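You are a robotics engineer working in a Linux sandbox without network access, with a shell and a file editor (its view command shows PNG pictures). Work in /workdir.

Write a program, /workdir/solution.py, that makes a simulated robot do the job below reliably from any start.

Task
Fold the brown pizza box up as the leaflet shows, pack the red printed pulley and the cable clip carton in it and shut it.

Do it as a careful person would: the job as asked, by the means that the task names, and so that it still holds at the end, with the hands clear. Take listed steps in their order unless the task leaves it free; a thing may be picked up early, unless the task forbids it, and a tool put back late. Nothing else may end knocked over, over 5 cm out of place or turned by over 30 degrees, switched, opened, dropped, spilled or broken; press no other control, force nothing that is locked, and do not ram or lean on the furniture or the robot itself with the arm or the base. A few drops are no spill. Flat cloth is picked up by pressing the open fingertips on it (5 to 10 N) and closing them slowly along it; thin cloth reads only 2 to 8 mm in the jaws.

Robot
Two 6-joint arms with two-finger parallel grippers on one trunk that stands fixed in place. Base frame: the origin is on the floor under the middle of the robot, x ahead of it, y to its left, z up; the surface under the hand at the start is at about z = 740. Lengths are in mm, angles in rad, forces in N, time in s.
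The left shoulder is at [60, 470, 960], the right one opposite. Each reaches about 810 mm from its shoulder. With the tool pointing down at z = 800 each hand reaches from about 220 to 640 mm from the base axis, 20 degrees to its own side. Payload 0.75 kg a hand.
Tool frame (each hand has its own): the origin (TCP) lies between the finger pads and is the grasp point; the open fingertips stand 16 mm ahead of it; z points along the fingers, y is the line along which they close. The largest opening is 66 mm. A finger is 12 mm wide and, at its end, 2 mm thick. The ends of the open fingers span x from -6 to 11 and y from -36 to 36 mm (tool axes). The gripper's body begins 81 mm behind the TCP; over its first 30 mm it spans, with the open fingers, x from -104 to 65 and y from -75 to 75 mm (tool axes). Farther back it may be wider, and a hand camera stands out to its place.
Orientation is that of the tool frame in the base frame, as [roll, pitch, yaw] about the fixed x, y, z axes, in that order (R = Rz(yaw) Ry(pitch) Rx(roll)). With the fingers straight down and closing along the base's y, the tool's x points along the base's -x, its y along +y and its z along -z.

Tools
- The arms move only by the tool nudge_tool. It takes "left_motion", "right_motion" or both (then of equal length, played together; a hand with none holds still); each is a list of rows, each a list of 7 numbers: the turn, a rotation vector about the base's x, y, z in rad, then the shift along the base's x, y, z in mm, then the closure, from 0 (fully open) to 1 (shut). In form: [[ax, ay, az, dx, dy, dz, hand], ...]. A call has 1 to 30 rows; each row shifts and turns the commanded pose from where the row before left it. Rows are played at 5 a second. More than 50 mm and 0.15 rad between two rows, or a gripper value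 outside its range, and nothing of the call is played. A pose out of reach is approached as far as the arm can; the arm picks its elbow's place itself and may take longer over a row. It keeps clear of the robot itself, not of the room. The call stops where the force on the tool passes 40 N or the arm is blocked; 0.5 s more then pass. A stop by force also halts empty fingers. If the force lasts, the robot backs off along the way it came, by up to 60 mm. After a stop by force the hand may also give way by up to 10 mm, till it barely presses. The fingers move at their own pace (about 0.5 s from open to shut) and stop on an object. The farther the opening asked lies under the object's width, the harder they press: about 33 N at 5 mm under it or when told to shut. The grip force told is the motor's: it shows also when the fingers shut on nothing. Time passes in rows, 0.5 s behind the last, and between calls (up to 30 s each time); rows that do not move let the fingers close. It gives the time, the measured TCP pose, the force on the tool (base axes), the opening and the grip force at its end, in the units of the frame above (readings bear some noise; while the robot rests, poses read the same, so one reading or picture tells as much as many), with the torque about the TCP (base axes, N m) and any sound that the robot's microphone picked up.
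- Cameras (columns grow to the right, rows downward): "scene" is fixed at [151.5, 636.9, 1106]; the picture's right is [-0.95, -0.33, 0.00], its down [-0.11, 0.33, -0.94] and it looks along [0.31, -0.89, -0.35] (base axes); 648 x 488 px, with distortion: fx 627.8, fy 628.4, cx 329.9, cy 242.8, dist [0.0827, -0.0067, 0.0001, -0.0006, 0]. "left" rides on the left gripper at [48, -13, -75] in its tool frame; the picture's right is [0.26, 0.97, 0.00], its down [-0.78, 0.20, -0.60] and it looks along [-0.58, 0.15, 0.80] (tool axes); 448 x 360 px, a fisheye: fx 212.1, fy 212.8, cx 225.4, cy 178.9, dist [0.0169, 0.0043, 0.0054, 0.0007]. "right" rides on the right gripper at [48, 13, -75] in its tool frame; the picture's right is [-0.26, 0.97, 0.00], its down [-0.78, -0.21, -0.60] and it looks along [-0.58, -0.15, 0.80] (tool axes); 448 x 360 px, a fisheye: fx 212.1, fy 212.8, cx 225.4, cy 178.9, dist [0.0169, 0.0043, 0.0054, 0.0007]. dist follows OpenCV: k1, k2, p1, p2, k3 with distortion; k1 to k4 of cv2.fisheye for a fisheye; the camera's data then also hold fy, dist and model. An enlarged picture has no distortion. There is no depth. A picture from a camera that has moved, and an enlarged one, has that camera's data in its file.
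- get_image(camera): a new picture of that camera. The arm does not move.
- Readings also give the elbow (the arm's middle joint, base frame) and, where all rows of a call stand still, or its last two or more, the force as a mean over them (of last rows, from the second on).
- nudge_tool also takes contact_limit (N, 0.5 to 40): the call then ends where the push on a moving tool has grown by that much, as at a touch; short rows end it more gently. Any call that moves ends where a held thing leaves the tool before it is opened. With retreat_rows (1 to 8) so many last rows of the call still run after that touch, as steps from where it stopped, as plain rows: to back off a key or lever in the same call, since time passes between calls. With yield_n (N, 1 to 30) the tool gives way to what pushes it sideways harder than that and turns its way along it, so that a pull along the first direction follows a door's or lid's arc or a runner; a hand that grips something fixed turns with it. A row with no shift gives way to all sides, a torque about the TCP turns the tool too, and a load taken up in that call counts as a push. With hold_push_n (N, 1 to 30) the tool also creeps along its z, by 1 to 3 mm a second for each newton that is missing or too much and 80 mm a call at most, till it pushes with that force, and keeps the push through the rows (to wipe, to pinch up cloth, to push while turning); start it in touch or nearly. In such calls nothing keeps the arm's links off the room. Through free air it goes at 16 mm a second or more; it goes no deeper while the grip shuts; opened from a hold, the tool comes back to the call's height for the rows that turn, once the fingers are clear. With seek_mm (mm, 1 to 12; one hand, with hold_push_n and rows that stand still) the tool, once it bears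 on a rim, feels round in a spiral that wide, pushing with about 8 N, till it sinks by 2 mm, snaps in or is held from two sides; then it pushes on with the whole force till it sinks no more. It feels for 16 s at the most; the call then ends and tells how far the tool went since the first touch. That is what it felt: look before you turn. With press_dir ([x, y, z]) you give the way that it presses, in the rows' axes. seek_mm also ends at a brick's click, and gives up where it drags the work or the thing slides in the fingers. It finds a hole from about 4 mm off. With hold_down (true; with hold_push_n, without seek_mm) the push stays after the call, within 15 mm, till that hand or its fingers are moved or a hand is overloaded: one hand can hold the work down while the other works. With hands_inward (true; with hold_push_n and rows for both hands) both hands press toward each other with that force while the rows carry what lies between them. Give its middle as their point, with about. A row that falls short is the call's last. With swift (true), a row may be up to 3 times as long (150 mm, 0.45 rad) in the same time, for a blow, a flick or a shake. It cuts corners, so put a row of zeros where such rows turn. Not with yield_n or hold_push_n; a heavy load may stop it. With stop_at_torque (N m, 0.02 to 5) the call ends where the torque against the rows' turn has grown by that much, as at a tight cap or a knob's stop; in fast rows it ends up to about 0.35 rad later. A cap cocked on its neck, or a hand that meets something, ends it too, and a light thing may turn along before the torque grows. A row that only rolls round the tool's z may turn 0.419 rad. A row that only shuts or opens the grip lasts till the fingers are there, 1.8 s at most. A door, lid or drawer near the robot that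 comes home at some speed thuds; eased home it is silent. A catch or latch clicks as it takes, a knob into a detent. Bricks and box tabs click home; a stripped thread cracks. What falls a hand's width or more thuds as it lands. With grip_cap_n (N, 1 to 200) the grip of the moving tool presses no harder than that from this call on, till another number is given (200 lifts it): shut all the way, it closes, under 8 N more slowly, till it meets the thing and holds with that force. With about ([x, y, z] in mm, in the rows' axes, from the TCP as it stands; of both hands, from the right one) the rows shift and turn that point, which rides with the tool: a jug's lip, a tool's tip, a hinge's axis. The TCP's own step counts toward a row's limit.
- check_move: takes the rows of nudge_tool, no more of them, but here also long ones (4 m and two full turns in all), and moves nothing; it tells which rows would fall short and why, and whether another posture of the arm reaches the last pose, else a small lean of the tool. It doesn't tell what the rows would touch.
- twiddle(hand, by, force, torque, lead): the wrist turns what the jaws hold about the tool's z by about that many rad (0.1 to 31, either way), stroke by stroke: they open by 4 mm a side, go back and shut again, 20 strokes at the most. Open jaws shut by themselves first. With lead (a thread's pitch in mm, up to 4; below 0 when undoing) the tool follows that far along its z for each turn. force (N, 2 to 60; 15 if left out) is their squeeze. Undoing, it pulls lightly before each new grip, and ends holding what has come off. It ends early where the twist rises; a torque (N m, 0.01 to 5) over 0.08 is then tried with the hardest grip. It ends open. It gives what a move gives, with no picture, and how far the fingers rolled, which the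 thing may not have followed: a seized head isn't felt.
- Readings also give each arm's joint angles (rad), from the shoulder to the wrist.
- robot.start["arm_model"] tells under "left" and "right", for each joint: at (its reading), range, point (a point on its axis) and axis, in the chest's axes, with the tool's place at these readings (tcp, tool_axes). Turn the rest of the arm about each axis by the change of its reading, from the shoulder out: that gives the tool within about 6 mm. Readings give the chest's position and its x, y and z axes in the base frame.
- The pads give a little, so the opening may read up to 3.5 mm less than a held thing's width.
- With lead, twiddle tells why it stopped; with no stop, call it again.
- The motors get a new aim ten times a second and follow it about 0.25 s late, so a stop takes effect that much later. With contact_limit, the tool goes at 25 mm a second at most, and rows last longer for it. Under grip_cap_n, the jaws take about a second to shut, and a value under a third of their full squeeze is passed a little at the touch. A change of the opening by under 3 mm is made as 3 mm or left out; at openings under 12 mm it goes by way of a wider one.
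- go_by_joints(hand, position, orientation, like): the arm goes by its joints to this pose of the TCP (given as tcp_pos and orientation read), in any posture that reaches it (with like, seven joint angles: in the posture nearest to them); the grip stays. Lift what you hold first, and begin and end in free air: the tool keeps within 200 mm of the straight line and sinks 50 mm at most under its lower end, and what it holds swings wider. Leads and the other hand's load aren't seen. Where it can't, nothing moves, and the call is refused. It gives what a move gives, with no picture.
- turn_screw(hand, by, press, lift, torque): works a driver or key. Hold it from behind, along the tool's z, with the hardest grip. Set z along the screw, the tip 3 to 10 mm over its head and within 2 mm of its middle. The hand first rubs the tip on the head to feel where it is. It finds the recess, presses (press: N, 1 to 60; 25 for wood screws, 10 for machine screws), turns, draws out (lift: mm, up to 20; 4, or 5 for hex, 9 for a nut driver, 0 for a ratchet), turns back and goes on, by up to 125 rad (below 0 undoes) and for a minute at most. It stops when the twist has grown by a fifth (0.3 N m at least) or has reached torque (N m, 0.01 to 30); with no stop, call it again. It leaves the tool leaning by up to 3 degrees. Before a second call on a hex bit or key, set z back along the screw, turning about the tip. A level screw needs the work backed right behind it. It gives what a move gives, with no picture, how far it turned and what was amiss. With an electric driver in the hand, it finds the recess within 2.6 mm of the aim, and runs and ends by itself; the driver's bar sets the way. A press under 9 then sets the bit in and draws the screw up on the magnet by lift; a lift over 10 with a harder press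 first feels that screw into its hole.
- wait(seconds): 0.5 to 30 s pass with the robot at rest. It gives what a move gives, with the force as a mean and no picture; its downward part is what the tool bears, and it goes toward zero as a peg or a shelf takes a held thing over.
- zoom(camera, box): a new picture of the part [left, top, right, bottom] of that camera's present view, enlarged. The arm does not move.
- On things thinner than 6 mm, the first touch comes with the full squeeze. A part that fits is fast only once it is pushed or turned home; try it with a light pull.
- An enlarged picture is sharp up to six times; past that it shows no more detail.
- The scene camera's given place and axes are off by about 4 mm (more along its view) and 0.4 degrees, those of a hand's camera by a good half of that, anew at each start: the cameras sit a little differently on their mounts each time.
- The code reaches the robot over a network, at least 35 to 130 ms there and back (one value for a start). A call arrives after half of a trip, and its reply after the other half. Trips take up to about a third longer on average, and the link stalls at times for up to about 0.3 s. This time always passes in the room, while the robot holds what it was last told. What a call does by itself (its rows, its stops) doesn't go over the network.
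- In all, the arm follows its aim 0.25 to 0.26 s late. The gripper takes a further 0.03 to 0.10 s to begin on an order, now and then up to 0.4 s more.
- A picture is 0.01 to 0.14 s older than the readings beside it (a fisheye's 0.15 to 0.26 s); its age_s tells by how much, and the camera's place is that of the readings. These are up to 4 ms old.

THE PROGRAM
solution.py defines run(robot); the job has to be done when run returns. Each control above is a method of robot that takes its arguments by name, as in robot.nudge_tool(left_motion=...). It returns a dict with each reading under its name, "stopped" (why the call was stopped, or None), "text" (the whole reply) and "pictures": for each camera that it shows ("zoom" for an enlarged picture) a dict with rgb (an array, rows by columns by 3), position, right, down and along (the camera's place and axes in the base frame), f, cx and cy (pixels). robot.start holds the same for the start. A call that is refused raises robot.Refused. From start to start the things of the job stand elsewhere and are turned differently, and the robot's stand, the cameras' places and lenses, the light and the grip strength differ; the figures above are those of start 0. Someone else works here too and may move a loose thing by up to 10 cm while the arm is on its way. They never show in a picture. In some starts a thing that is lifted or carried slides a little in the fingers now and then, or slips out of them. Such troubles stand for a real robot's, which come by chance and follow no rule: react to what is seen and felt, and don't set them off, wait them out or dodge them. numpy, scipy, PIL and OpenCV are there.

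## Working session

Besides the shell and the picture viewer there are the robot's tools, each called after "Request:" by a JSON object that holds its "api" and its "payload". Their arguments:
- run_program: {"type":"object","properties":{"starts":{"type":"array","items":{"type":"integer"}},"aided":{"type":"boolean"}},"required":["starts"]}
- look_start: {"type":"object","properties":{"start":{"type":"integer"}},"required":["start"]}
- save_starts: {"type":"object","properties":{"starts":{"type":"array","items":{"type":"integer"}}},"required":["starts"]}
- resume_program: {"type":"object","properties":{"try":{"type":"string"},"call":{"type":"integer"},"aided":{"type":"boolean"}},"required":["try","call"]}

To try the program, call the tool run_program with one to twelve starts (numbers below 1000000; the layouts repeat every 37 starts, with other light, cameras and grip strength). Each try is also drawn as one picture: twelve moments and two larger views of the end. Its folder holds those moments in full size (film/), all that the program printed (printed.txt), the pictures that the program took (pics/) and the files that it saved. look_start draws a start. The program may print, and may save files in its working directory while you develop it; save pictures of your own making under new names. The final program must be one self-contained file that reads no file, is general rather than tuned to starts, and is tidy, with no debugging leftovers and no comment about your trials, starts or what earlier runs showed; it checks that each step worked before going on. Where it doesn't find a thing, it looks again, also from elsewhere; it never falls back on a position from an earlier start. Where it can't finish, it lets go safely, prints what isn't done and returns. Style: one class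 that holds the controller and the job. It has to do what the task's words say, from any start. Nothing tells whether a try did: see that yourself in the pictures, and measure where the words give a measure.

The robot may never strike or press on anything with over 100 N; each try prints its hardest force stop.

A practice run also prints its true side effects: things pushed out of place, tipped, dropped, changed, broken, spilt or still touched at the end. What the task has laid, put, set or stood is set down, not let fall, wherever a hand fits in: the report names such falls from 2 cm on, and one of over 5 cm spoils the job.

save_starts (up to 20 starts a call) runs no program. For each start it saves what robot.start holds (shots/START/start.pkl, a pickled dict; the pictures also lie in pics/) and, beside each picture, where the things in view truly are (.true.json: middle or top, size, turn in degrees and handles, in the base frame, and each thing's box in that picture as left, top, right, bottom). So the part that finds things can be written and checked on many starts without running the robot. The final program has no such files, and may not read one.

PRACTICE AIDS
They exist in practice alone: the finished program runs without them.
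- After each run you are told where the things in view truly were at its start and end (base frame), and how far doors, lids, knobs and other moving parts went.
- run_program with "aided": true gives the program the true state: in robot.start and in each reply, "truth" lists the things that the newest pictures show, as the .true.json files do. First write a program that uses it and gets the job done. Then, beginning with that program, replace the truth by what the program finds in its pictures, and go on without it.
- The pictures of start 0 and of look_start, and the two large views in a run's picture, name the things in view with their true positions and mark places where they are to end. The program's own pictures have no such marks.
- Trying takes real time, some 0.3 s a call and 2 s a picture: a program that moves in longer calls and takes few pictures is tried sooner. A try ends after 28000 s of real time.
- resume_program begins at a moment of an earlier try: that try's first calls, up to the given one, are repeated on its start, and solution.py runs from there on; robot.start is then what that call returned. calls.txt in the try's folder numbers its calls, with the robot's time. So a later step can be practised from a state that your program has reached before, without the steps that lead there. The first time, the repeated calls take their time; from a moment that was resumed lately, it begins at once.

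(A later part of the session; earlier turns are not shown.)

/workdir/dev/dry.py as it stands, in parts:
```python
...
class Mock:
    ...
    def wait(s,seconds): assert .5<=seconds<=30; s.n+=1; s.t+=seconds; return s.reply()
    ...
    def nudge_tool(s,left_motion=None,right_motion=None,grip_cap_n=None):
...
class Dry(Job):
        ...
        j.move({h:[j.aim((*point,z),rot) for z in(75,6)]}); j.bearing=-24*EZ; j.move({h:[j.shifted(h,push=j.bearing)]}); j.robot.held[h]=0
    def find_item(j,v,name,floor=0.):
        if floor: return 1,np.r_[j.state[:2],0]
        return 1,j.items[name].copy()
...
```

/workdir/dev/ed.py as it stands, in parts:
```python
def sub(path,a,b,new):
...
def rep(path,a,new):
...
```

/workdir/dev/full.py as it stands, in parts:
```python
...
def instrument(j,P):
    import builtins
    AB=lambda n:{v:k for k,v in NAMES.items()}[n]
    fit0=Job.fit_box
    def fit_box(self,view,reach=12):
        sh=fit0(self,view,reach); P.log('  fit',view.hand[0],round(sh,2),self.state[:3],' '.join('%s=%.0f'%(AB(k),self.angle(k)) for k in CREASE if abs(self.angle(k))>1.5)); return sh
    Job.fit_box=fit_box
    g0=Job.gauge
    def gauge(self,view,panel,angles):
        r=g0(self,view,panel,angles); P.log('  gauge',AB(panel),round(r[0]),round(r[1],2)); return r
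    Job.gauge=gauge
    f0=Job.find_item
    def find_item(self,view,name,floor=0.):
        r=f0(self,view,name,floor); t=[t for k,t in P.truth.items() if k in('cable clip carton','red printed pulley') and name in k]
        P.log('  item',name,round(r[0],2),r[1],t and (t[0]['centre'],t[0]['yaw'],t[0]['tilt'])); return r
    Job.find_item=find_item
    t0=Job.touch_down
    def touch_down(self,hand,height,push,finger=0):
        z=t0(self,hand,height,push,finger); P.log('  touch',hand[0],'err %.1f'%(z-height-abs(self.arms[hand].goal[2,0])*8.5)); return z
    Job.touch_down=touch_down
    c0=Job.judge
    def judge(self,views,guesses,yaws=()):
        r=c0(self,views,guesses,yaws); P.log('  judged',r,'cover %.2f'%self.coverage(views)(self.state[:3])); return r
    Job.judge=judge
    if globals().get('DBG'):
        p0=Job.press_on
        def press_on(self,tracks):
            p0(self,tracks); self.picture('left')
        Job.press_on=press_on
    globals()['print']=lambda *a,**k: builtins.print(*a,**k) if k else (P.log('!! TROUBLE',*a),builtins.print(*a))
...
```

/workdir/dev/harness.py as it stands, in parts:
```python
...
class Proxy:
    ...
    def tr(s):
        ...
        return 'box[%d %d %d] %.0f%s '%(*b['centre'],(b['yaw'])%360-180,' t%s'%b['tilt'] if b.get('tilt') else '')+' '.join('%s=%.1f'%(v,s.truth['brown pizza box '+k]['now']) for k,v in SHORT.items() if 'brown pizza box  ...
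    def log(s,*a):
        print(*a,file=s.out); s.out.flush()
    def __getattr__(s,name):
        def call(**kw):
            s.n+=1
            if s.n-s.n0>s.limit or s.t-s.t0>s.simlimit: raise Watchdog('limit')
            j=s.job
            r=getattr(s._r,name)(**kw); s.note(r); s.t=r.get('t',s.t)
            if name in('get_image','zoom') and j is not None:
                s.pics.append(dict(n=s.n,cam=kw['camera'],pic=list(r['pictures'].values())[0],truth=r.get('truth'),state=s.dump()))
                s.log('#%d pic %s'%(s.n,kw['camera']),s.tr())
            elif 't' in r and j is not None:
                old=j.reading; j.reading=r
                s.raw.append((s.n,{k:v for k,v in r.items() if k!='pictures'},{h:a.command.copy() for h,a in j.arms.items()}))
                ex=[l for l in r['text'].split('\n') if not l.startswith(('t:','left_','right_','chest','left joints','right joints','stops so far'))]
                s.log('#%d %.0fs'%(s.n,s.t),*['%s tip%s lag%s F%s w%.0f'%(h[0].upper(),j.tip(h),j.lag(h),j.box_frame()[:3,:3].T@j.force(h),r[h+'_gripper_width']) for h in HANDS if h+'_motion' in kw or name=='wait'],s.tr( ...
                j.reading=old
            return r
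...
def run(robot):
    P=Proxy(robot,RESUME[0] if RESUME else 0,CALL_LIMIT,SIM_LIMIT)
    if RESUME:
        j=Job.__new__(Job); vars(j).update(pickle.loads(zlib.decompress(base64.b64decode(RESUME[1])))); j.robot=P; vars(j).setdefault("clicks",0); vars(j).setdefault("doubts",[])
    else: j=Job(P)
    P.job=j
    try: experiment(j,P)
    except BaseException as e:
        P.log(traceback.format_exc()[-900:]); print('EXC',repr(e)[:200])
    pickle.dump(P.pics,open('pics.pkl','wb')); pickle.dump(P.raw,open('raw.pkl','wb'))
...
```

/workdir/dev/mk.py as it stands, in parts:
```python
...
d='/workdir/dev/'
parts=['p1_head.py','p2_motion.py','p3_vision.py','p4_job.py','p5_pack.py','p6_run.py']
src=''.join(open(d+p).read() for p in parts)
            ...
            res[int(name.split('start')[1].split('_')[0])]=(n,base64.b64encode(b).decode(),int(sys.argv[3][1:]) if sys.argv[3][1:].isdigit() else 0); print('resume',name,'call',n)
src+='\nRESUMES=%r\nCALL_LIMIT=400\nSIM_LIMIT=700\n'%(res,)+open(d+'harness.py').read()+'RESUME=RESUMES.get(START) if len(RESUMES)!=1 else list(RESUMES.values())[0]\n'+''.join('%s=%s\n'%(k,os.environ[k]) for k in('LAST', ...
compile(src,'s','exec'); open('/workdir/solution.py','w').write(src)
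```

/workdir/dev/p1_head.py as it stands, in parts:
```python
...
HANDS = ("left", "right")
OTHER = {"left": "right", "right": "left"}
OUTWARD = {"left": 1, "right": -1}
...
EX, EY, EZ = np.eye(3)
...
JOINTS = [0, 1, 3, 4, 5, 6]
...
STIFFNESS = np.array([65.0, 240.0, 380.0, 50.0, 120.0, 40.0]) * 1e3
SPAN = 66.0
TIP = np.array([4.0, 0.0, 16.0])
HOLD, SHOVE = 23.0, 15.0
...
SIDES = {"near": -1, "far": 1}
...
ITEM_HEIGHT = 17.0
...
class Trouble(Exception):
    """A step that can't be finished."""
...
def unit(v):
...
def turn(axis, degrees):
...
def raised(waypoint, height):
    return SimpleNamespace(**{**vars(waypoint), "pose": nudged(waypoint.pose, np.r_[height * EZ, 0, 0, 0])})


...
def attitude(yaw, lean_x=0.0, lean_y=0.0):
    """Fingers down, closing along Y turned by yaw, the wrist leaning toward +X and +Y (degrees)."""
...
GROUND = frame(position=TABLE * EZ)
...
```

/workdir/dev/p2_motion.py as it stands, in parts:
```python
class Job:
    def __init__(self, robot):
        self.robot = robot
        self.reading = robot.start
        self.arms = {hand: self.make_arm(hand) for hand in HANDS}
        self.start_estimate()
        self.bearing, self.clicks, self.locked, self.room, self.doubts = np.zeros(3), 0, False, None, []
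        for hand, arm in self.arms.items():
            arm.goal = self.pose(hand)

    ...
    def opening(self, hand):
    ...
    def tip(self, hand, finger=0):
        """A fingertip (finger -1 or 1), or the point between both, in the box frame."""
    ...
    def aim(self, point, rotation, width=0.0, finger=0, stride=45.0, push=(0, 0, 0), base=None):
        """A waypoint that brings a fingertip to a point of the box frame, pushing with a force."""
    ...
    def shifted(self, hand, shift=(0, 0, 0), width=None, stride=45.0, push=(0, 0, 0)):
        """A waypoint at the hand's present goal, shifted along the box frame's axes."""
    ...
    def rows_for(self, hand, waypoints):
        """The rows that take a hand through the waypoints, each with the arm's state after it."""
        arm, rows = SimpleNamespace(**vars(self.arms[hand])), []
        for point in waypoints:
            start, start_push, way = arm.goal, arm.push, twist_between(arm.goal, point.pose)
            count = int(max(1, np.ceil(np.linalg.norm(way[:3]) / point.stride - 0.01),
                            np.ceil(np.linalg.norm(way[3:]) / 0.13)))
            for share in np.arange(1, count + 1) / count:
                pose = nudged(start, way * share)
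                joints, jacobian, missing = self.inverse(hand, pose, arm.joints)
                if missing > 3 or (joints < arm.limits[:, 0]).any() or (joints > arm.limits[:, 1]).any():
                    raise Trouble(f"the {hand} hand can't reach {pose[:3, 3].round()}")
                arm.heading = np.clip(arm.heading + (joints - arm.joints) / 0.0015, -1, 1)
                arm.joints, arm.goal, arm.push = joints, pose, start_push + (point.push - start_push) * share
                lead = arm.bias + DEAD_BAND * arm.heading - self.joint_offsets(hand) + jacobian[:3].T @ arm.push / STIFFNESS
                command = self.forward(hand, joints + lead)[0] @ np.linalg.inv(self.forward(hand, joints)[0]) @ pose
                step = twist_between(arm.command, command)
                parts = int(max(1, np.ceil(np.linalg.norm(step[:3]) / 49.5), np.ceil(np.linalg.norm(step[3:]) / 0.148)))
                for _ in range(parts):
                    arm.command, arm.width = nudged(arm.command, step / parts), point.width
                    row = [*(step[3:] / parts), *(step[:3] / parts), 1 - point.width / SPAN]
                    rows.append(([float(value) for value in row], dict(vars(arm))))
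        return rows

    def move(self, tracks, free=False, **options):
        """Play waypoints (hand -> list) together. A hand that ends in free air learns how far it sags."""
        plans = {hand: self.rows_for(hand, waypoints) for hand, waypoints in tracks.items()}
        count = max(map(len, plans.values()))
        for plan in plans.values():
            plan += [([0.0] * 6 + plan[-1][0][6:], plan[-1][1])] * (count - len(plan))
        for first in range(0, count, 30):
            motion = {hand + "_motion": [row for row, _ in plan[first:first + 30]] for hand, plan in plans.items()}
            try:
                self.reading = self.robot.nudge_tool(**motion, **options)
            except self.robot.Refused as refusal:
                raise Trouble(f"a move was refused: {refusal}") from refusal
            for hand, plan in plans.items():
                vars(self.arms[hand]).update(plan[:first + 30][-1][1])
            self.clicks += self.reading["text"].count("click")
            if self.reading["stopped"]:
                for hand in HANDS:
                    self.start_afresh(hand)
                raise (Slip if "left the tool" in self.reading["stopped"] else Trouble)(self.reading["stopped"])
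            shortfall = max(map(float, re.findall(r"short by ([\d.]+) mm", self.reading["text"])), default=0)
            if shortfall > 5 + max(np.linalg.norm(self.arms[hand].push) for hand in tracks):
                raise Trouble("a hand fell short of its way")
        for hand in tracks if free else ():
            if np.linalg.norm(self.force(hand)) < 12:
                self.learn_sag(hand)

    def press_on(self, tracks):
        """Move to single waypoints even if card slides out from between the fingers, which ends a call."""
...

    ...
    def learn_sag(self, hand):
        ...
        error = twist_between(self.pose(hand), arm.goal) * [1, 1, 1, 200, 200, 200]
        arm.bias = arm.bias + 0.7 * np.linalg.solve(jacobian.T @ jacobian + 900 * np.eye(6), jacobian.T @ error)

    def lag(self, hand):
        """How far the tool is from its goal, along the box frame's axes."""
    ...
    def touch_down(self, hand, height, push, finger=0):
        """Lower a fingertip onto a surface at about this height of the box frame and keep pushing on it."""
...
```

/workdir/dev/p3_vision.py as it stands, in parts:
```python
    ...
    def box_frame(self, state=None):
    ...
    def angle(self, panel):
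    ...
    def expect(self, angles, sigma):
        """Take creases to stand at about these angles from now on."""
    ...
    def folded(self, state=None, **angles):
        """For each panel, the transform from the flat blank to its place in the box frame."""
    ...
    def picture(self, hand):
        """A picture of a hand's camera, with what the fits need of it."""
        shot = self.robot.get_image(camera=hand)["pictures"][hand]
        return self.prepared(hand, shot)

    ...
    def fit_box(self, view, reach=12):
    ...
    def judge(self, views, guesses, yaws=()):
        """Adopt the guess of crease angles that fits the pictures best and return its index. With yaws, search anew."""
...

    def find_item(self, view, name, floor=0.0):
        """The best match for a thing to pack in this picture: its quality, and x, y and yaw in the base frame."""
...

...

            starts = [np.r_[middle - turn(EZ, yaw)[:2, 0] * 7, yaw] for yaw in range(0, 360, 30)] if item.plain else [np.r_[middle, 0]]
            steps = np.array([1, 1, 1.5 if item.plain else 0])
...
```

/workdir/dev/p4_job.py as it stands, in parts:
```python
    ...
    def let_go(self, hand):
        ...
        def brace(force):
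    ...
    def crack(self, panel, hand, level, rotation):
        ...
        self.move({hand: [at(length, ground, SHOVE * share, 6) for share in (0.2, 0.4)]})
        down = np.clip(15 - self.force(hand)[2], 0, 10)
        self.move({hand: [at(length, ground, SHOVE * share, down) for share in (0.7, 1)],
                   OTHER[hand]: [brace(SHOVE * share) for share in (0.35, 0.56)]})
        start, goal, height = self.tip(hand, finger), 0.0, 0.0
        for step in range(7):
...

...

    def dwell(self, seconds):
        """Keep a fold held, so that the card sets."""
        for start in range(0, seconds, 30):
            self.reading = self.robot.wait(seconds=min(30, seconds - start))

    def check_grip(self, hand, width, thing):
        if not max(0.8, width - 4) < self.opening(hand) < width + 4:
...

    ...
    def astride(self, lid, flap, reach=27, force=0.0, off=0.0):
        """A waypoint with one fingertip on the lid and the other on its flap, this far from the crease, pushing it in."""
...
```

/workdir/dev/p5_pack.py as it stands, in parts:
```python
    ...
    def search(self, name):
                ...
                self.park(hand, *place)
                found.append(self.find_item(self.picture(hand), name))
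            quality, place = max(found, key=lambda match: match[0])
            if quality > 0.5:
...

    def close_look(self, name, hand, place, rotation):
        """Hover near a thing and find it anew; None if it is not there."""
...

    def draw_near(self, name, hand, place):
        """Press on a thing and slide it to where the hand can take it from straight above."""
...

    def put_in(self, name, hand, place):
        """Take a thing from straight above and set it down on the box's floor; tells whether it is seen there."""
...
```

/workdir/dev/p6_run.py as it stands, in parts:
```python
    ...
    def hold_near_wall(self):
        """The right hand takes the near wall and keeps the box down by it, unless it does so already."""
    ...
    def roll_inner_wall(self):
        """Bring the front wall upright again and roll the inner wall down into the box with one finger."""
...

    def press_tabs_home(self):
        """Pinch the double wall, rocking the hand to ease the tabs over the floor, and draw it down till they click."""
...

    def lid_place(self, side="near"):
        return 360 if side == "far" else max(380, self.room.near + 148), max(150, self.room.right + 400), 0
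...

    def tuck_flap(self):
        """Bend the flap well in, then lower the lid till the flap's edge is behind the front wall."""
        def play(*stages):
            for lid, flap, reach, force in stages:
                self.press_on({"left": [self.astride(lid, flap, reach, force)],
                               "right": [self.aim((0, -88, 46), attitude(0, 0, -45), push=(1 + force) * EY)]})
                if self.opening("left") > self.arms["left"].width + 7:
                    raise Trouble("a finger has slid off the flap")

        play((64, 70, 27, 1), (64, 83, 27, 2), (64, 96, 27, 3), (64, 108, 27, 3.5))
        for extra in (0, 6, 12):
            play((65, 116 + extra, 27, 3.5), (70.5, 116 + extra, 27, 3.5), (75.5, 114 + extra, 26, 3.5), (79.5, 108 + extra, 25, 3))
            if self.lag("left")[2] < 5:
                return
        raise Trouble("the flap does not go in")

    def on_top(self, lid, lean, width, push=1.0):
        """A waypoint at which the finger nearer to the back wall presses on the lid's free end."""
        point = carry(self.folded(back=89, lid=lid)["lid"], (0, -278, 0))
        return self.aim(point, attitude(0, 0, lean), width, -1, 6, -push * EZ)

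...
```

```bash
cd /workdir/dev; cp -r /workdir/dev /workdir/dev_062; cat > e_1.py <<'E'
from ed import *
# settle before a picture
rep('p3_vision.py','''        """A picture of a hand's camera, with what the fits need of it."""
''','''        """A picture of a hand's camera, with what the fits need of it. Pictures lag, so the arms settle first."""
        if not self.settled:
            self.dwell(0.5)
''')
sub('p4_job.py','    def dwell(self, seconds):','    def check_grip','')
rep('p2_motion.py','''    def press_on(self, tracks):''','''    def dwell(self, seconds):
        if seconds:
            self.reading, self.settled = self.robot.wait(seconds=seconds), True

    def press_on(self, tracks):''')
rep('p2_motion.py','''        self.bearing, self.clicks, self.locked, self.room, self.doubts = np.zeros(3), 0, False, None, []
''','''        self.bearing, self.clicks, self.room, self.doubts = np.zeros(3), 0, None, []
        self.locked = self.settled = False
''')
rep('p2_motion.py','''                self.reading = self.robot.nudge_tool(**motion, **options)
''','''                self.reading, self.settled = self.robot.nudge_tool(**motion, **options), False
''')
# wrist singularity, bounded sag
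rep('p2_motion.py','''        return SimpleNamespace(
            home=home, limits=np.array(model["range"])[JOINTS], points''','''        limits = np.array(model["range"])[JOINTS]
        limits[WRIST, 0] = LEAST_BEND
        return SimpleNamespace(
            home=home, limits=limits, points''')
rep('p1_head.py','''SPAN = 66.0
''','''WRIST, LEAST_BEND = 4, 0.1
SPAN = 66.0
''')
rep('p2_motion.py','''        arm.bias = arm.bias + 0.7 * np.linalg.solve(jacobian.T @ jacobian + 900 * np.eye(6), jacobian.T @ error)
''','''        change = np.linalg.solve(jacobian.T @ jacobian + 900 * np.eye(6), jacobian.T @ error)
        arm.bias = np.clip(arm.bias + 0.7 * change, -0.04, 0.04)
''')
# items
rep('p3_vision.py','def find_item(self, view, name, floor=0.0):','def find_item(self, view, name, floor=0.0, yaws=range(0, 360, 30)):')
rep('p3_vision.py','for yaw in range(0, 360, 30)] if item.plain','for yaw in yaws] if item.plain')
rep('p5_pack.py','self.find_item(self.picture(hand), name)\n        return seen','self.find_item(self.picture(hand), name, yaws=place[2] + np.arange(-30, 31, 30))\n        return seen')
sub('p5_pack.py','    def draw_near(','    def put_in(','''    def reaching(self, hand, place):
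        """An attitude in the base frame that leans toward the shoulder as far as it takes to reach a place."""
        way = place[:2] - self.arms[hand].points[0][:2]
        lean = np.degrees(np.arcsin(np.clip((np.linalg.norm(way) - 560) / 216, 0.1, 0.75)))
        return turn(EZ, np.degrees(np.arctan2(way[1], way[0]))) @ attitude(0, -lean)

    def draw_near(self, name, hand, place):
        """Press on a thing and slide it to where the hand can take it from straight above."""
        short = place[:2] + 45 * unit(self.arms[hand].points[0][:2] - place[:2])
        place = self.close_look(name, hand, place, self.reaching(hand, short))
        if place is None:
            return None
        target = np.array([512, OUTWARD[hand] * max(140, OUTWARD[hand] * place[1])])
        first, pull = self.reaching(hand, place), np.r_[2 * unit(target - place[:2]), -6]
        self.move({hand: [self.aim((*place[:2], z), first, base=GROUND) for z in (45, ITEM_HEIGHT + 10)]}, free=True)
        height, track = self.touch_down(hand, ITEM_HEIGHT, 6), []
        for point in np.linspace(place[:2], target, int(np.linalg.norm(target - place[:2]) / 10) + 2)[1:]:
            rotation = self.reaching(hand, point)
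            z = height + 5 * (abs(rotation[2, 0]) - abs(first[2, 0]))
            track.append(self.aim((*point, z), rotation, push=pull, base=GROUND))
        self.move({hand: track + [self.aim((*target, z + up), rotation, push=-down * EZ, base=GROUND)
                                  for up, down in ((0, 4), (6, 0), (60, 0))]})
        return np.r_[target, place[2]]

''')
# crack: slower shove
rep('p4_job.py','''        down = np.clip(15 - self.force(hand)[2], 0, 10)
        self.move({hand: [at(length, ground, SHOVE * share, down) for share in (0.7, 1)],
                   OTHER[hand]: [brace(SHOVE * share) for share in (0.35, 0.56)]})
''','''        down, shares = np.clip(15 - self.force(hand)[2], -4, 10), np.linspace(0.4, 1, 5)
        self.move({hand: [at(length, ground, SHOVE * share, down) for share in shares],
                   OTHER[hand]: [brace(0.56 * SHOVE * share ** 2) for share in shares]})
''')
# tuck with feedback
sub('p6_run.py','    def tuck_flap(','    def on_top(','''    def tuck_flap(self):
        """Bend the flap well in, then lower the lid till the flap's edge is behind the front wall."""
        def play(stages, spare):
            for lid, flap, reach, force in stages:
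                force = np.clip(force - spare, 0, 5)
                self.press_on({"left": [self.astride(lid, flap, reach, force)],
                               "right": [self.aim((0, -88, 46), attitude(0, 0, -45), push=(1 + force) * EY)]})
                if self.opening("left") > self.arms["left"].width + 7:
                    raise Trouble("a finger has slid off the flap")
                spare += self.lag("left") @ self.folded(back=89, lid=lid)["lid"][:3, 1] / 6
            return spare

        spare = play([(64, 70, 27, 1), (64, 83, 27, 2), (64, 96, 27, 3), (64, 108, 27, 3.5)], 0)
        for more in (0, 6, 12):
            play([(65, 116 + more, 27, 3.5), (70.5, 116 + more, 27, 3.5), (75.5, 114 + more, 26, 3.5), (79.5, 108 + more, 25, 3)], spare)
            if self.lag("left")[2] < 5:
                return
        raise Trouble("the flap does not go in")

''')
# harness: log after the move has been taken in
rep('harness.py','''            j=s.job
            r=getattr''','''            j=s.job; s.flush()
            r=getattr''')
rep('harness.py','''                old=j.reading; j.reading=r
''','')
sub('harness.py',"                s.log('#%d %.0fs'","            return r\n","""                s.pending=lambda: s.log('#%d %.0fs'%(n,s.t),*['%s tip%s lag%s F%s w%.0f'%(h[0].upper(),j.tip(h),j.lag(h),j.box_frame()[:3,:3].T@j.force(h),r[h+'_gripper_width']) for h in HANDS if h+'_motion' in kw or (name=='wait' and kw['seconds']>1)],s.tr(),*[('!! '+e[:200]) for e in ex])
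""")
rep('harness.py',"            s.n+=1\n","            s.n+=1; n=s.n\n")
rep('harness.py',"    def log(s,*a):\n","    pending=None\n    def flush(s):\n        p,s.pending=s.pending,None\n        if p: p()\n    def log(s,*a):\n        s.flush()\n")
rep('harness.py','vars(j).setdefault("clicks",0);','vars(j).setdefault("settled",False);')
rep('full.py',"def find_item(self,view,name,floor=0.):\n        r=f0(self,view,name,floor);","def find_item(self,view,name,floor=0.,**k):\n        r=f0(self,view,name,floor,**k);")
rep('full.py',"    def fit_box(self,view,reach=12):\n","    def fit_box(self,view,reach=12):\n        P.flush()\n")
rep('full.py',"    def judge(self,views,guesses,yaws=()):\n","    def judge(self,views,guesses,yaws=()):\n        P.flush()\n")
rep('full.py',"    if globals().get('DBG'):","    m0=Job.move\n    def move(self,*a,**k):\n        try: return m0(self,*a,**k)\n        finally: P.flush()\n    Job.move=move\n    if globals().get('DBG'):")
rep('dry.py',"def find_item(j,v,name,floor=0.):","def find_item(j,v,name,floor=0.,yaws=()):")
# lock: rim press
sub('p6_run.py','    def press_tabs_home(','    def lid_place(','''    def pinch_inner_wall(self, width):
        """Pinch the double wall, rocking the hand to ease the tabs over the floor. Tells whether it lies close."""
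        def at(z, width=0.0, lean=0.0):
            return self.aim((0, 83.2, z), attitude(0, 0, lean), width)

        for width in (width, 26, 26):
            self.move({"left": [at(12, width, -3)] * 3 + [at(12, 0, lean) for lean in (1, 5, 5, -3, 5, -3, 5, 0)]})
            close = self.opening("left") < 13
            if close:
                break
        if close and not self.clicks:
            self.move({"left": [at(12)] * 3}, grip_cap_n=8)
            self.move({"left": [self.aim((0, 83.2, z), attitude(0), stride=2, push=-push * EZ) for z, push in ((8, 6), (6, 10), (6, 10))]})
        self.move({"left": [at(12, width) for width in (14, 14, 30, 30)] + [at(75, 30)]}, grip_cap_n=200)
        return close

    def press_rim(self):
        """Bear on top of the double wall, harder and harder, till its tabs click."""
        self.move({"left": [self.aim((0, 80, z), attitude(-90, 0, 8)) for z in (80, 62)]}, free=True)
        self.touch_down("left", 53, 10)
        for force in (15, 20, 25, 30):
            if not self.clicks and self.force("left")[2] < 27:
                self.move({"left": [self.shifted("left", push=-force * EZ)] * 3})
        self.let_go("left")

    def lock_front(self):
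        """Roll the inner wall down into the box and press its tabs into their slots."""
        self.hold_near_wall()
        if self.angle("front") < 78:
            self.clicks, self.doubts = 0, [{"front": 51, "rim": 48, "inner": max(12, self.angle("inner"))}]
            self.roll_inner_wall()
        else:
            self.move({"left": [self.aim((0, 83.2, z), attitude(0), 50) for z in (100, 60)]}, free=True)
        self.doubts = [{"front": 89.5, "rim": 83, "inner": 96.5}, {"front": 51, "rim": 55, "inner": 45}]
        self.pinch_inner_wall(50)
        self.move({"left": [self.aim((0, 110, 130), attitude(0, 0, 15), SPAN)]}, free=True)
        if self.judge([self.picture("left")], self.doubts):
            raise Trouble("the double wall has sprung open")
        if not self.clicks:
            self.press_rim()
        if not self.clicks:
            raise Trouble("the tabs have not clicked")
        self.expect({"front": 89.5, "rim": 83, "inner": 96.5,
                     **{f"{side} {part}": 89.5 for side in SIDES for part in ("wall", "front ear")}}, 0.7)
        self.locked, grip = True, attitude(-90, 0, -25)
        self.move({"right": [self.aim((-81.5, 0, z), grip, width) for z, width in ((22, 0), (22, 30), (22, 30), (90, 30))]})

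''')
E
python e_1.py && python dry.py && python dry.py g
```

```text
(387, 10, 13) calls 328 time 523
(439, 204, -7) calls 328 time 524
(337, -21, -7) calls 328 time 521
(424, -28, 40) calls 328 time 527
(387, 10, 13) calls 328 time 523
    fold_wall/fold_up/crack gap 7 ('finger', 'cam')
    fold_wall/fold_up/bend gap 8 ('finger', 'cam')
    fold_back_ears/fold_ears/sweep_ear gap 19 ('bracket', 'cam')
    fold_front gap 18 ('finger', 'cam')
    fold_wing/fold_up/crack gap 3 ('bracket', 'cam')
    fold_wing/fold_up/let_go gap 19 ('bracket', 'cam')
    fold_wing/fold_up/bend gap 9 ('bracket', 'cam')
    fold_flap/fold_up/crack gap 12 ('rail', 'finger')
    fold_flap/fold_up/bend gap 17 ('rail', 'finger')
(439, 204, -7) calls 328 time 524
    fold_wall/fold_up/crack gap 7 ('finger', 'cam')
    fold_wall/fold_up/bend gap 8 ('finger', 'cam')
    fold_back_ears/fold_ears/sweep_ear gap 21 ('bracket', 'cam')
    fold_front gap 19 ('finger', 'cam')
    fold_wing/fold_up/crack gap 3 ('bracket', 'cam')
    fold_wing/fold_up/let_go gap 19 ('bracket', 'cam')
    fold_wing/fold_up/bend gap 9 ('bracket', 'cam')
    fold_flap/fold_up/crack gap 12 ('rail', 'finger')
    fold_flap/fold_up/bend gap 17 ('rail', 'finger')
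```

```bash
cd /workdir/dev; ./mk.py full.py
```

```text
(no output)
```

Request:
{"api": "run_program", "payload": {"starts": [11,12,15,17,37,38,39,40,41,42,43,44], "aided": true}}

```text
start 11: the program ran to its end; ended at 690 s after 419 calls; force stops 0; side effects: none; picture: runs/063_start11/film.png
truly, at the start (base frame, mm): brown pizza box middle [378.0, -65.0, 741.0], turned -152.0 degrees; red printed pulley middle [586.0, 10.0, 748.0], turned -51.0 degrees; brown pizza box inside top [379.0, -66.0, 743.0], turned -152.0 degrees; cable clip carton middle [575.0, 118.0, 748.0], turned -126.0 degrees; brown pizza box right side middle [284.0, -114.0, 741.0], turned to 0.0 degrees (shut 90.0, open 0.0); brown pizza box right back ear middle [335.0, -212.0, 741.0], turned to 0.0 degrees (shut 90.0, open 0.0); brown pizza box back wall middle [430.0, -163.0, 741.0], turned to -0.0 degrees (shut 90.0, open 0.0); brown pizza box right front ear middle [232.0, -14.0, 741.0], turned to -0.0 degrees (shut 90.0, open 0.0); brown pizza box front wall middle [326.0, 34.0, 741.0], turned to -0.0 degrees (shut 90.0, open 0.0); brown pizza box left side middle [472.0, -15.0, 741.0], turned to 0.0 degrees (shut 90.0, open 0.0); brown pizza box wall top middle [314.0, 59.0, 741.0], turned to -0.0 degrees (shut 90.0, open 0.0); brown pizza box left back ear middle [523.0, -114.0, 741.0], turned to 0.0 degrees (shut 90.0, open 0.0); brown pizza box inner wall middle [301.0, 83.0, 741.0], turned to 0.0 degrees (shut 90.0, open 0.0); clogged drive shaft middle [505.0, 670.0, 779.0], turned -90.0 degrees; brown pizza box lid middle [479.0, -257.0, 741.0], turned to 0.0 degrees (shut 90.0, open 0.0); brown pizza box right lid wing middle [395.0, -305.0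, 741.0], turned to 0.0 degrees (shut 90.0, open 0.0)
truly, at the end (base frame, mm): brown pizza box wall top middle [377.0, 156.0, 791.0], turned to 86.1 degrees (shut 90.0, open 0.0); brown pizza box back wall middle [381.0, -15.0, 766.0], turned to 87.5 degrees (shut 90.0, open 0.0); brown pizza box lid flap middle [378.0, 148.0, 772.0], turned to 87.5 degrees (shut 90.0, open 0.0); brown pizza box front wall middle [377.0, 160.0, 766.0], turned to 89.4 degrees (shut 90.0, open 0.0); brown pizza box inner wall middle [377.0, 153.0, 767.0], turned to 93.0 degrees (shut 90.0, open 0.0); brown pizza box lid middle [379.0, 66.0, 791.0], turned to 92.1 degrees (shut 90.0, open 0.0); red scrap tray middle [505.0, 295.0, 754.0], turned -90.0 degrees; brown pizza box right lid wing middle [306.0, 68.0, 772.0], turned to 100.5 degrees (shut 90.0, open 0.0); brown pizza box left side middle [461.0, 75.0, 766.0], turned to 89.2 degrees (shut 90.0, open 0.0); brown pizza box right side middle [297.0, 71.0, 766.0], turned to 89.2 degrees (shut 90.0, open 0.0); black thumb nut middle [490.0, 438.0, 804.0], turned -90.0 degrees; big white gear middle [490.0, 500.0, 808.0], turned -90.0 degrees; green bearing cover middle [490.0, 500.0, 791.0], turned -90.0 degrees; white carrying handle middle [325.0, -545.0, 790.0], turned 0.0 degrees; grey handle holder middle [325.0, -545.0, 750.0], turned -90.0 degrees; leaflet middle [807.0, -111.0, 873.0], turned -87.0 degrees
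truly, parts that move: brown pizza box right side turns from 90 (shut) to 0 (open) degrees: 0 at the start, 0 to 139.3 on the way, 89.2 at the end; brown pizza box right back ear turns from 90 (shut) to 0 (open) degrees: 0 at the start, -9.8 to 154.8 on the way, 89.6 at the end; brown pizza box back wall turns from 90 (shut) to 0 (open) degrees: -0 at the start, -0.3 to 90.6 on the way, 87.5 at the end; brown pizza box right front ear turns from 90 (shut) to 0 (open) degrees: -0 at the start, -9.9 to 136.1 on the way, 89.6 at the end; brown pizza box front wall turns from 90 (shut) to 0 (open) degrees: -0 at the start, -3.6 to 90.6 on the way, 89.4 at the end; brown pizza box left side turns from 90 (shut) to 0 (open) degrees: 0 at the start, 0 to 135.7 on the way, 89.2 at the end; brown pizza box wall top turns from 90 (shut) to 0 (open) degrees: -0 at the start, -0.5 to 96.6 on the way, 86.1 at the end; brown pizza box left back ear turns from 90 (shut) to 0 (open) degrees: 0 at the start, -2.6 to 156.7 on the way, 89.5 at the end

start 12: the program ran to its end; ended at 672 s after 425 calls; force stops 0; side effects: none; picture: runs/063_start12/film.png
truly, at the start (base frame, mm): brown pizza box middle [372.0, 20.0, 741.0], turned -175.0 degrees; red printed pulley middle [637.0, 84.0, 748.0], turned 101.0 degrees; brown pizza box inside top [372.0, 18.0, 743.0], turned -175.0 degrees; cable clip carton middle [573.0, -159.0, 748.0], turned 92.0 degrees; orange dusting brush middle [287.0, -765.0, 782.0], turned -90.0 degrees; red oil bottle middle [287.0, -700.0, 784.0], turned -90.0 degrees; purple bed glue middle [287.0, -635.0, 787.0], turned -90.0 degrees; brown pizza box wall top middle [360.0, 159.0, 741.0], turned to -0.0 degrees (shut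 90.0, open 0.0); brown pizza box front wall middle [362.0, 131.0, 741.0], turned to -0.0 degrees (shut 90.0, open 0.0); brown pizza box inner wall middle [357.0, 186.0, 741.0], turned to 0.0 degrees (shut 90.0, open 0.0); brown pizza box left front ear middle [468.0, 142.0, 741.0], turned to -0.0 degrees (shut 90.0, open 0.0); bed cleaner bottle middle [350.0, -590.0, 789.0], turned -90.0 degrees; brown pizza box right front ear middle [256.0, 123.0, 741.0], turned to -0.0 degrees (shut 90.0, open 0.0); brown pizza box left side middle [478.0, 30.0, 741.0], turned to 0.0 degrees (shut 90.0, open 0.0); brown pizza box right side middle [266.0, 11.0, 741.0], turned to 0.0 degrees (shut 90.0, open 0.0); yellow cloth middle [478.0, -881.0, 757.0], its own corners [[558.0, -803.0, 743.0], [541.0, -844.0, 743.0], [386.0, -937.0, 743.0], [402.0, -798.0, 743.0]], 35% lying open
truly, at the end (base frame, mm): brown pizza box wall top middle [378.0, 160.0, 791.0], turned to 82.6 degrees (shut 90.0, open 0.0); brown pizza box back wall middle [381.0, -11.0, 766.0], turned to 87.5 degrees (shut 90.0, open 0.0); brown pizza box front wall middle [378.0, 163.0, 766.0], turned to 89.5 degrees (shut 90.0, open 0.0); brown pizza box lid flap middle [378.0, 152.0, 771.0], turned to 87.3 degrees (shut 90.0, open 0.0); brown pizza box inner wall middle [378.0, 156.0, 767.0], turned to 96.5 degrees (shut 90.0, open 0.0); brown pizza box lid middle [380.0, 69.0, 791.0], turned to 92.3 degrees (shut 90.0, open 0.0); brown pizza box right lid wing middle [307.0, 71.0, 772.0], turned to 102.1 degrees (shut 90.0, open 0.0); brown pizza box left side middle [462.0, 78.0, 766.0], turned to 89.2 degrees (shut 90.0, open 0.0); brown pizza box right side middle [298.0, 75.0, 766.0], turned to 89.2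 degrees (shut 90.0, open 0.0); red scrap tray middle [505.0, 395.0, 754.0], turned -90.0 degrees; white carrying handle middle [325.0, -445.0, 790.0], turned 0.0 degrees; grey handle holder middle [325.0, -445.0, 750.0], turned -90.0 degrees; black thumb nut middle [490.0, 538.0, 804.0], turned -90.0 degrees; teal caddy middle [495.0, -491.0, 757.0], turned -90.0 degrees; big white gear middle [490.0, 600.0, 808.0], turned -90.0 degrees; green bearing cover middle [490.0, 600.0, 791.0], turned -90.0 degrees
truly, parts that move: brown pizza box wall top turns from 90 (shut) to 0 (open) degrees: -0 at the start, -0 to 97.2 on the way, 82.6 at the end; brown pizza box front wall turns from 90 (shut) to 0 (open) degrees: -0 at the start, -0 to 90.5 on the way, 89.5 at the end; brown pizza box inner wall turns from 90 (shut) to 0 (open) degrees: 0 at the start, 0 to 100 on the way, 96.5 at the end; brown pizza box left front ear turns from 90 (shut) to 0 (open) degrees: -0 at the start, -2.9 to 139.4 on the way, 89.6 at the end; brown pizza box right front ear turns from 90 (shut) to 0 (open) degrees: -0 at the start, -12.8 to 135.5 on the way, 89.6 at the end; brown pizza box left side turns from 90 (shut) to 0 (open) degrees: 0 at the start, 0 to 135.9 on the way, 89.2 at the end; brown pizza box right side turns from 90 (shut) to 0 (open) degrees: 0 at the start, 0 to 140.7 on the way, 89.2 at the end; brown pizza box lid turns from 90 (shut) to 0 (open) degrees: 0 at the start, -0.9 to 92.3 on the way, 92.3 at the end

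start 15: the program ran to its end; ended at 695 s after 431 calls; force stops 0; side effects: none; picture: runs/063_start15/film.png
truly, at the start (base frame, mm): brown pizza box middle [356.0, 87.0, 741.0], turned -175.0 degrees; red printed pulley middle [573.0, 210.0, 748.0], turned 4.0 degrees; brown pizza box inside top [356.0, 86.0, 743.0], turned -175.0 degrees; cable clip carton middle [570.0, -207.0, 748.0], turned -5.0 degrees; brown pizza box front wall middle [346.0, 198.0, 741.0], turned to -0.0 degrees (shut 90.0, open 0.0); brown pizza box wall top middle [344.0, 226.0, 741.0], turned to -0.0 degrees (shut 90.0, open 0.0); brown pizza box right front ear middle [241.0, 190.0, 741.0], turned to -0.0 degrees (shut 90.0, open 0.0); brown pizza box right side middle [250.0, 78.0, 741.0], turned to 0.0 degrees (shut 90.0, open 0.0); brown pizza box inner wall middle [342.0, 253.0, 741.0], turned to 0.0 degrees (shut 90.0, open 0.0); brown pizza box right lid wing middle [279.0, -141.0, 741.0], turned to 0.0 degrees (shut 90.0, open 0.0); brown pizza box right back ear middle [259.0, -32.0, 741.0], turned to 0.0 degrees (shut 90.0, open 0.0); brown pizza box left front ear middle [452.0, 208.0, 741.0], turned to -0.0 degrees (shut 90.0, open 0.0); brown pizza box left side middle [462.0, 96.0, 741.0], turned to 0.0 degrees (shut 90.0, open 0.0); brown pizza box lid middle [374.0, -129.0, 741.0], turned to 0.0 degrees (shut 90.0, open 0.0); brown pizza box back wall middle [365.0, -24.0, 741.0], turned to -0.0 degrees (shut 90.0, open 0.0); brown pizza box lid flap middle [382.0, -230.0, 741.0], turned to 0.0 degrees (shut 90.0, open 0.0)
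truly, at the end (base frame, mm): brown pizza box inside top [378.0, 80.0, 743.0], turned -179.0 degrees; brown pizza box wall top middle [377.0, 165.0, 791.0], turned to 84.4 degrees (shut 90.0, open 0.0); brown pizza box back wall middle [380.0, -6.0, 766.0], turned to 87.5 degrees (shut 90.0, open 0.0); brown pizza box front wall middle [377.0, 169.0, 766.0], turned to 89.4 degrees (shut 90.0, open 0.0); brown pizza box lid flap middle [377.0, 157.0, 770.0], turned to 87.1 degrees (shut 90.0, open 0.0); brown pizza box inner wall middle [377.0, 162.0, 767.0], turned to 94.8 degrees (shut 90.0, open 0.0); brown pizza box lid middle [378.0, 75.0, 790.0], turned to 92.5 degrees (shut 90.0, open 0.0); brown pizza box right lid wing middle [305.0, 77.0, 772.0], turned to 102.1 degrees (shut 90.0, open 0.0); brown pizza box left side middle [460.0, 83.0, 766.0], turned to 89.3 degrees (shut 90.0, open 0.0); red scrap tray middle [455.0, 395.0, 754.0], turned -90.0 degrees; brown pizza box right side middle [296.0, 80.0, 766.0], turned to 89.3 degrees (shut 90.0, open 0.0); white carrying handle middle [275.0, -445.0, 790.0], turned 0.0 degrees; grey handle holder middle [275.0, -445.0, 750.0], turned -90.0 degrees; black thumb nut middle [440.0, 538.0, 804.0], turned -90.0 degrees; big white gear middle [440.0, 600.0, 808.0], turned -90.0 degrees; teal caddy middle [445.0, -491.0, 757.0], turned -90.0 degrees
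truly, parts that move: brown pizza box front wall turns from 90 (shut) to 0 (open) degrees: -0 at the start, -0.1 to 90.5 on the way, 89.4 at the end; brown pizza box wall top turns from 90 (shut) to 0 (open) degrees: -0 at the start, -0 to 97.2 on the way, 84.4 at the end; brown pizza box right front ear turns from 90 (shut) to 0 (open) degrees: -0 at the start, -10.4 to 135.5 on the way, 89.6 at the end; brown pizza box right side turns from 90 (shut) to 0 (open) degrees: 0 at the start, 0 to 139.5 on the way, 89.3 at the end; brown pizza box inner wall turns from 90 (shut) to 0 (open) degrees: 0 at the start, 0 to 99.7 on the way, 94.8 at the end; brown pizza box right lid wing turns from 90 (shut) to 0 (open) degrees: 0 at the start, 0 to 172 on the way, 102.1 at the end; brown pizza box right back ear turns from 90 (shut) to 0 (open) degrees: 0 at the start, -10.3 to 150.3 on the way, 89.4 at the end; brown pizza box left front ear turns from 90 (shut) to 0 (open) degrees: -0 at the start, -3.5 to 136.2 on the way, 89.6 at the end
fold_wing far: the far wing does not stand

start 17: the program ran to its end; ended at 698 s after 464 calls; force stops 0; side effects: none; picture: runs/063_start17/film.png
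truly, at the start (base frame, mm): brown pizza box middle [317.0, -13.0, 741.0], turned -157.0 degrees; red printed pulley middle [581.0, -8.0, 748.0], turned 87.0 degrees; brown pizza box inside top [317.0, -14.0, 743.0], turned -157.0 degrees; cable clip carton middle [585.0, 87.0, 748.0], turned -57.0 degrees; brown pizza box back wall middle [360.0, -115.0, 741.0], turned to -0.0 degrees (shut 90.0, open 0.0); brown pizza box right back ear middle [262.0, -156.0, 741.0], turned to 0.0 degrees (shut 90.0, open 0.0); brown pizza box lid middle [401.0, -213.0, 741.0], turned to 0.0 degrees (shut 90.0, open 0.0); brown pizza box right side middle [219.0, -54.0, 741.0], turned to 0.0 degrees (shut 90.0, open 0.0); brown pizza box right lid wing middle [314.0, -253.0, 741.0], turned to 0.0 degrees (shut 90.0, open 0.0); brown pizza box left back ear middle [457.0, -73.0, 741.0], turned to 0.0 degrees (shut 90.0, open 0.0); brown pizza box left lid wing middle [491.0, -178.0, 741.0], turned to 0.0 degrees (shut 90.0, open 0.0); brown pizza box left side middle [414.0, 29.0, 741.0], turned to 0.0 degrees (shut 90.0, open 0.0); brown pizza box lid flap middle [441.0, -306.0, 741.0], turned to 0.0 degrees (shut 90.0, open 0.0); brown pizza box front wall middle [273.0, 90.0, 741.0], turned to -0.0 degrees (shut 90.0, open 0.0); brown pizza box right front ear middle [175.0, 50.0, 741.0], turned to -0.0 degrees (shut 90.0, open 0.0); brown pizza box inner wall middle [252.0, 141.0, 741.0], turned to 0.0 degrees (shut 90.0, open 0.0)
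truly, at the end (base frame, mm): brown pizza box middle [381.0, 78.0, 741.0], turned 180.0 degrees; brown pizza box inside top [381.0, 77.0, 743.0], turned 180.0 degrees; brown pizza box wall top middle [382.0, 162.0, 791.0], turned to 88.3 degrees (shut 90.0, open 0.0); brown pizza box back wall middle [381.0, -9.0, 766.0], turned to 87.5 degrees (shut 90.0, open 0.0); brown pizza box front wall middle [382.0, 165.0, 766.0], turned to 89.4 degrees (shut 90.0, open 0.0); brown pizza box lid flap middle [382.0, 154.0, 771.0], turned to 87.2 degrees (shut 90.0, open 0.0); brown pizza box inner wall middle [382.0, 158.0, 767.0], turned to 90.8 degrees (shut 90.0, open 0.0); brown pizza box lid middle [381.0, 71.0, 791.0], turned to 92.4 degrees (shut 90.0, open 0.0); red scrap tray middle [455.0, 345.0, 754.0], turned -90.0 degrees; brown pizza box right lid wing middle [308.0, 75.0, 772.0], turned to 102.2 degrees (shut 90.0, open 0.0); brown pizza box left side middle [463.0, 78.0, 766.0], turned to 89.2 degrees (shut 90.0, open 0.0); brown pizza box right side middle [300.0, 79.0, 766.0], turned to 89.2 degrees (shut 90.0, open 0.0); black thumb nut middle [440.0, 488.0, 804.0], turned -90.0 degrees; big white gear middle [440.0, 550.0, 808.0], turned -90.0 degrees; white carrying handle middle [275.0, -495.0, 790.0], turned 0.0 degrees; green bearing cover middle [440.0, 550.0, 791.0], turned -90.0 degrees
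truly, parts that move: brown pizza box back wall turns from 90 (shut) to 0 (open) degrees: -0 at the start, -0.3 to 90.6 on the way, 87.5 at the end; brown pizza box right back ear turns from 90 (shut) to 0 (open) degrees: 0 at the start, -7.7 to 153.4 on the way, 89.4 at the end; brown pizza box lid turns from 90 (shut) to 0 (open) degrees: 0 at the start, -0.1 to 92.4 on the way, 92.4 at the end; brown pizza box right side turns from 90 (shut) to 0 (open) degrees: 0 at the start, 0 to 138.3 on the way, 89.2 at the end; brown pizza box right lid wing turns from 90 (shut) to 0 (open) degrees: 0 at the start, 0 to 172 on the way, 102.2 at the end; brown pizza box left back ear turns from 90 (shut) to 0 (open) degrees: 0 at the start, -5 to 158.3 on the way, 89.4 at the end; brown pizza box left lid wing turns from 90 (shut) to 0 (open) degrees: 0 at the start, 0 to 171.9 on the way, 101.8 at the end; brown pizza box left side turns from 90 (shut) to 0 (open) degrees: 0 at the start, 0 to 137 on the way, 89.2 at the end
pack carton: the left hand finds nothing to bear on

start 37: the program ran to its end; ended at 681 s after 429 calls; force stops 0; side effects: none; picture: runs/063_start37/film.png
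truly, at the start (base frame, mm): brown pizza box middle [380.0, -54.0, 741.0], turned -156.0 degrees; red printed pulley middle [580.0, 16.0, 748.0], turned 78.0 degrees; brown pizza box inside top [381.0, -55.0, 743.0], turned -156.0 degrees; cable clip carton middle [602.0, -98.0, 748.0], turned 87.0 degrees; brown pizza box inner wall middle [313.0, 99.0, 741.0], turned to 0.0 degrees (shut 90.0, open 0.0); brown pizza box wall top middle [324.0, 74.0, 741.0], turned to -0.0 degrees (shut 90.0, open 0.0); brown pizza box right back ear middle [327.0, -198.0, 741.0], turned to 0.0 degrees (shut 90.0, open 0.0); brown pizza box back wall middle [425.0, -155.0, 741.0], turned to -0.0 degrees (shut 90.0, open 0.0); brown pizza box front wall middle [335.0, 48.0, 741.0], turned to -0.0 degrees (shut 90.0, open 0.0); brown pizza box left front ear middle [432.0, 92.0, 741.0], turned to -0.0 degrees (shut 90.0, open 0.0); brown pizza box right lid wing middle [381.0, -294.0, 741.0], turned to 0.0 degrees (shut 90.0, open 0.0); brown pizza box lid middle [467.0, -253.0, 741.0], turned to 0.0 degrees (shut 90.0, open 0.0); brown pizza box right side middle [283.0, -96.0, 741.0], turned to 0.0 degrees (shut 90.0, open 0.0); brown pizza box right front ear middle [238.0, 7.0, 741.0], turned to -0.0 degrees (shut 90.0, open 0.0); brown pizza box left back ear middle [522.0, -112.0, 741.0], turned to 0.0 degrees (shut 90.0, open 0.0); brown pizza box left lid wing middle [557.0, -217.0, 741.0], turned to 0.0 degrees (shut 90.0, open 0.0)
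truly, at the end (base frame, mm): brown pizza box middle [380.0, 79.0, 741.0], turned -179.0 degrees; brown pizza box wall top middle [378.0, 163.0, 791.0], turned to 85.8 degrees (shut 90.0, open 0.0); brown pizza box back wall middle [382.0, -9.0, 766.0], turned to 87.6 degrees (shut 90.0, open 0.0); brown pizza box right back ear middle [328.0, -6.0, 766.0], turned to 89.6 degrees (shut 90.0, open 0.0); brown pizza box front wall middle [378.0, 166.0, 766.0], turned to 89.4 degrees (shut 90.0, open 0.0); brown pizza box lid flap middle [379.0, 154.0, 771.0], turned to 87.5 degrees (shut 90.0, open 0.0); brown pizza box inner wall middle [378.0, 159.0, 767.0], turned to 93.3 degrees (shut 90.0, open 0.0); brown pizza box lid middle [381.0, 72.0, 791.0], turned to 92.1 degrees (shut 90.0, open 0.0); red scrap tray middle [455.0, 345.0, 754.0], turned -90.0 degrees; brown pizza box right lid wing middle [308.0, 74.0, 772.0], turned to 102.2 degrees (shut 90.0, open 0.0); brown pizza box left side middle [462.0, 81.0, 766.0], turned to 89.2 degrees (shut 90.0, open 0.0); brown pizza box right side middle [299.0, 77.0, 766.0], turned to 89.2 degrees (shut 90.0, open 0.0); black thumb nut middle [440.0, 488.0, 804.0], turned -90.0 degrees; big white gear middle [440.0, 550.0, 808.0], turned -90.0 degrees; green bearing cover middle [440.0, 550.0, 791.0], turned -90.0 degrees; white carrying handle middle [275.0, -495.0, 790.0], turned 0.0 degrees
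truly, parts that move: brown pizza box inner wall turns from 90 (shut) to 0 (open) degrees: 0 at the start, 0 to 99.3 on the way, 93.3 at the end; brown pizza box wall top turns from 90 (shut) to 0 (open) degrees: -0 at the start, -0 to 97.5 on the way, 85.8 at the end; brown pizza box right back ear turns from 90 (shut) to 0 (open) degrees: 0 at the start, -7.5 to 149.9 on the way, 89.6 at the end; brown pizza box back wall turns from 90 (shut) to 0 (open) degrees: -0 at the start, -0.2 to 90.6 on the way, 87.6 at the end; brown pizza box front wall turns from 90 (shut) to 0 (open) degrees: -0 at the start, -0.3 to 90.5 on the way, 89.4 at the end; brown pizza box left front ear turns from 90 (shut) to 0 (open) degrees: -0 at the start, -5.1 to 134.7 on the way, 89.6 at the end; brown pizza box right lid wing turns from 90 (shut) to 0 (open) degrees: 0 at the start, 0 to 172 on the way, 102.2 at the end; brown pizza box lid turns from 90 (shut) to 0 (open) degrees: 0 at the start, -1.3 to 92.1 on the way, 92.1 at the end

start 38: the program ran to its end; ended at 698 s after 443 calls; force stops 0; side effects: none; picture: runs/063_start38/film.png
truly, at the start (base frame, mm): brown pizza box middle [387.0, 10.0, 741.0], turned -167.0 degrees; red printed pulley middle [596.0, -76.0, 748.0], turned -171.0 degrees; brown pizza box inside top [388.0, 8.0, 743.0], turned -167.0 degrees; cable clip carton middle [587.0, 59.0, 748.0], turned -170.0 degrees; brown pizza box right back ear middle [308.0, -121.0, 741.0], turned to 0.0 degrees (shut 90.0, open 0.0); brown pizza box right lid wing middle [342.0, -226.0, 741.0], turned to 0.0 degrees (shut 90.0, open 0.0); brown pizza box back wall middle [412.0, -99.0, 741.0], turned to -0.0 degrees (shut 90.0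, open 0.0); brown pizza box lid middle [435.0, -202.0, 741.0], turned to 0.0 degrees (shut 90.0, open 0.0); brown pizza box right side middle [284.0, -13.0, 741.0], turned to 0.0 degrees (shut 90.0, open 0.0); brown pizza box right front ear middle [259.0, 96.0, 741.0], turned to -0.0 degrees (shut 90.0, open 0.0); brown pizza box front wall middle [363.0, 118.0, 741.0], turned to -0.0 degrees (shut 90.0, open 0.0); brown pizza box wall top middle [357.0, 146.0, 741.0], turned to -0.0 degrees (shut 90.0, open 0.0); brown pizza box inner wall middle [351.0, 172.0, 741.0], turned to 0.0 degrees (shut 90.0, open 0.0); brown pizza box left back ear middle [515.0, -75.0, 741.0], turned to 0.0 degrees (shut 90.0, open 0.0); brown pizza box lid flap middle [458.0, -301.0, 741.0], turned to 0.0 degrees (shut 90.0, open 0.0); brown pizza box left lid wing middle [530.0, -184.0, 741.0], turned to 0.0 degrees (shut 90.0, open 0.0)
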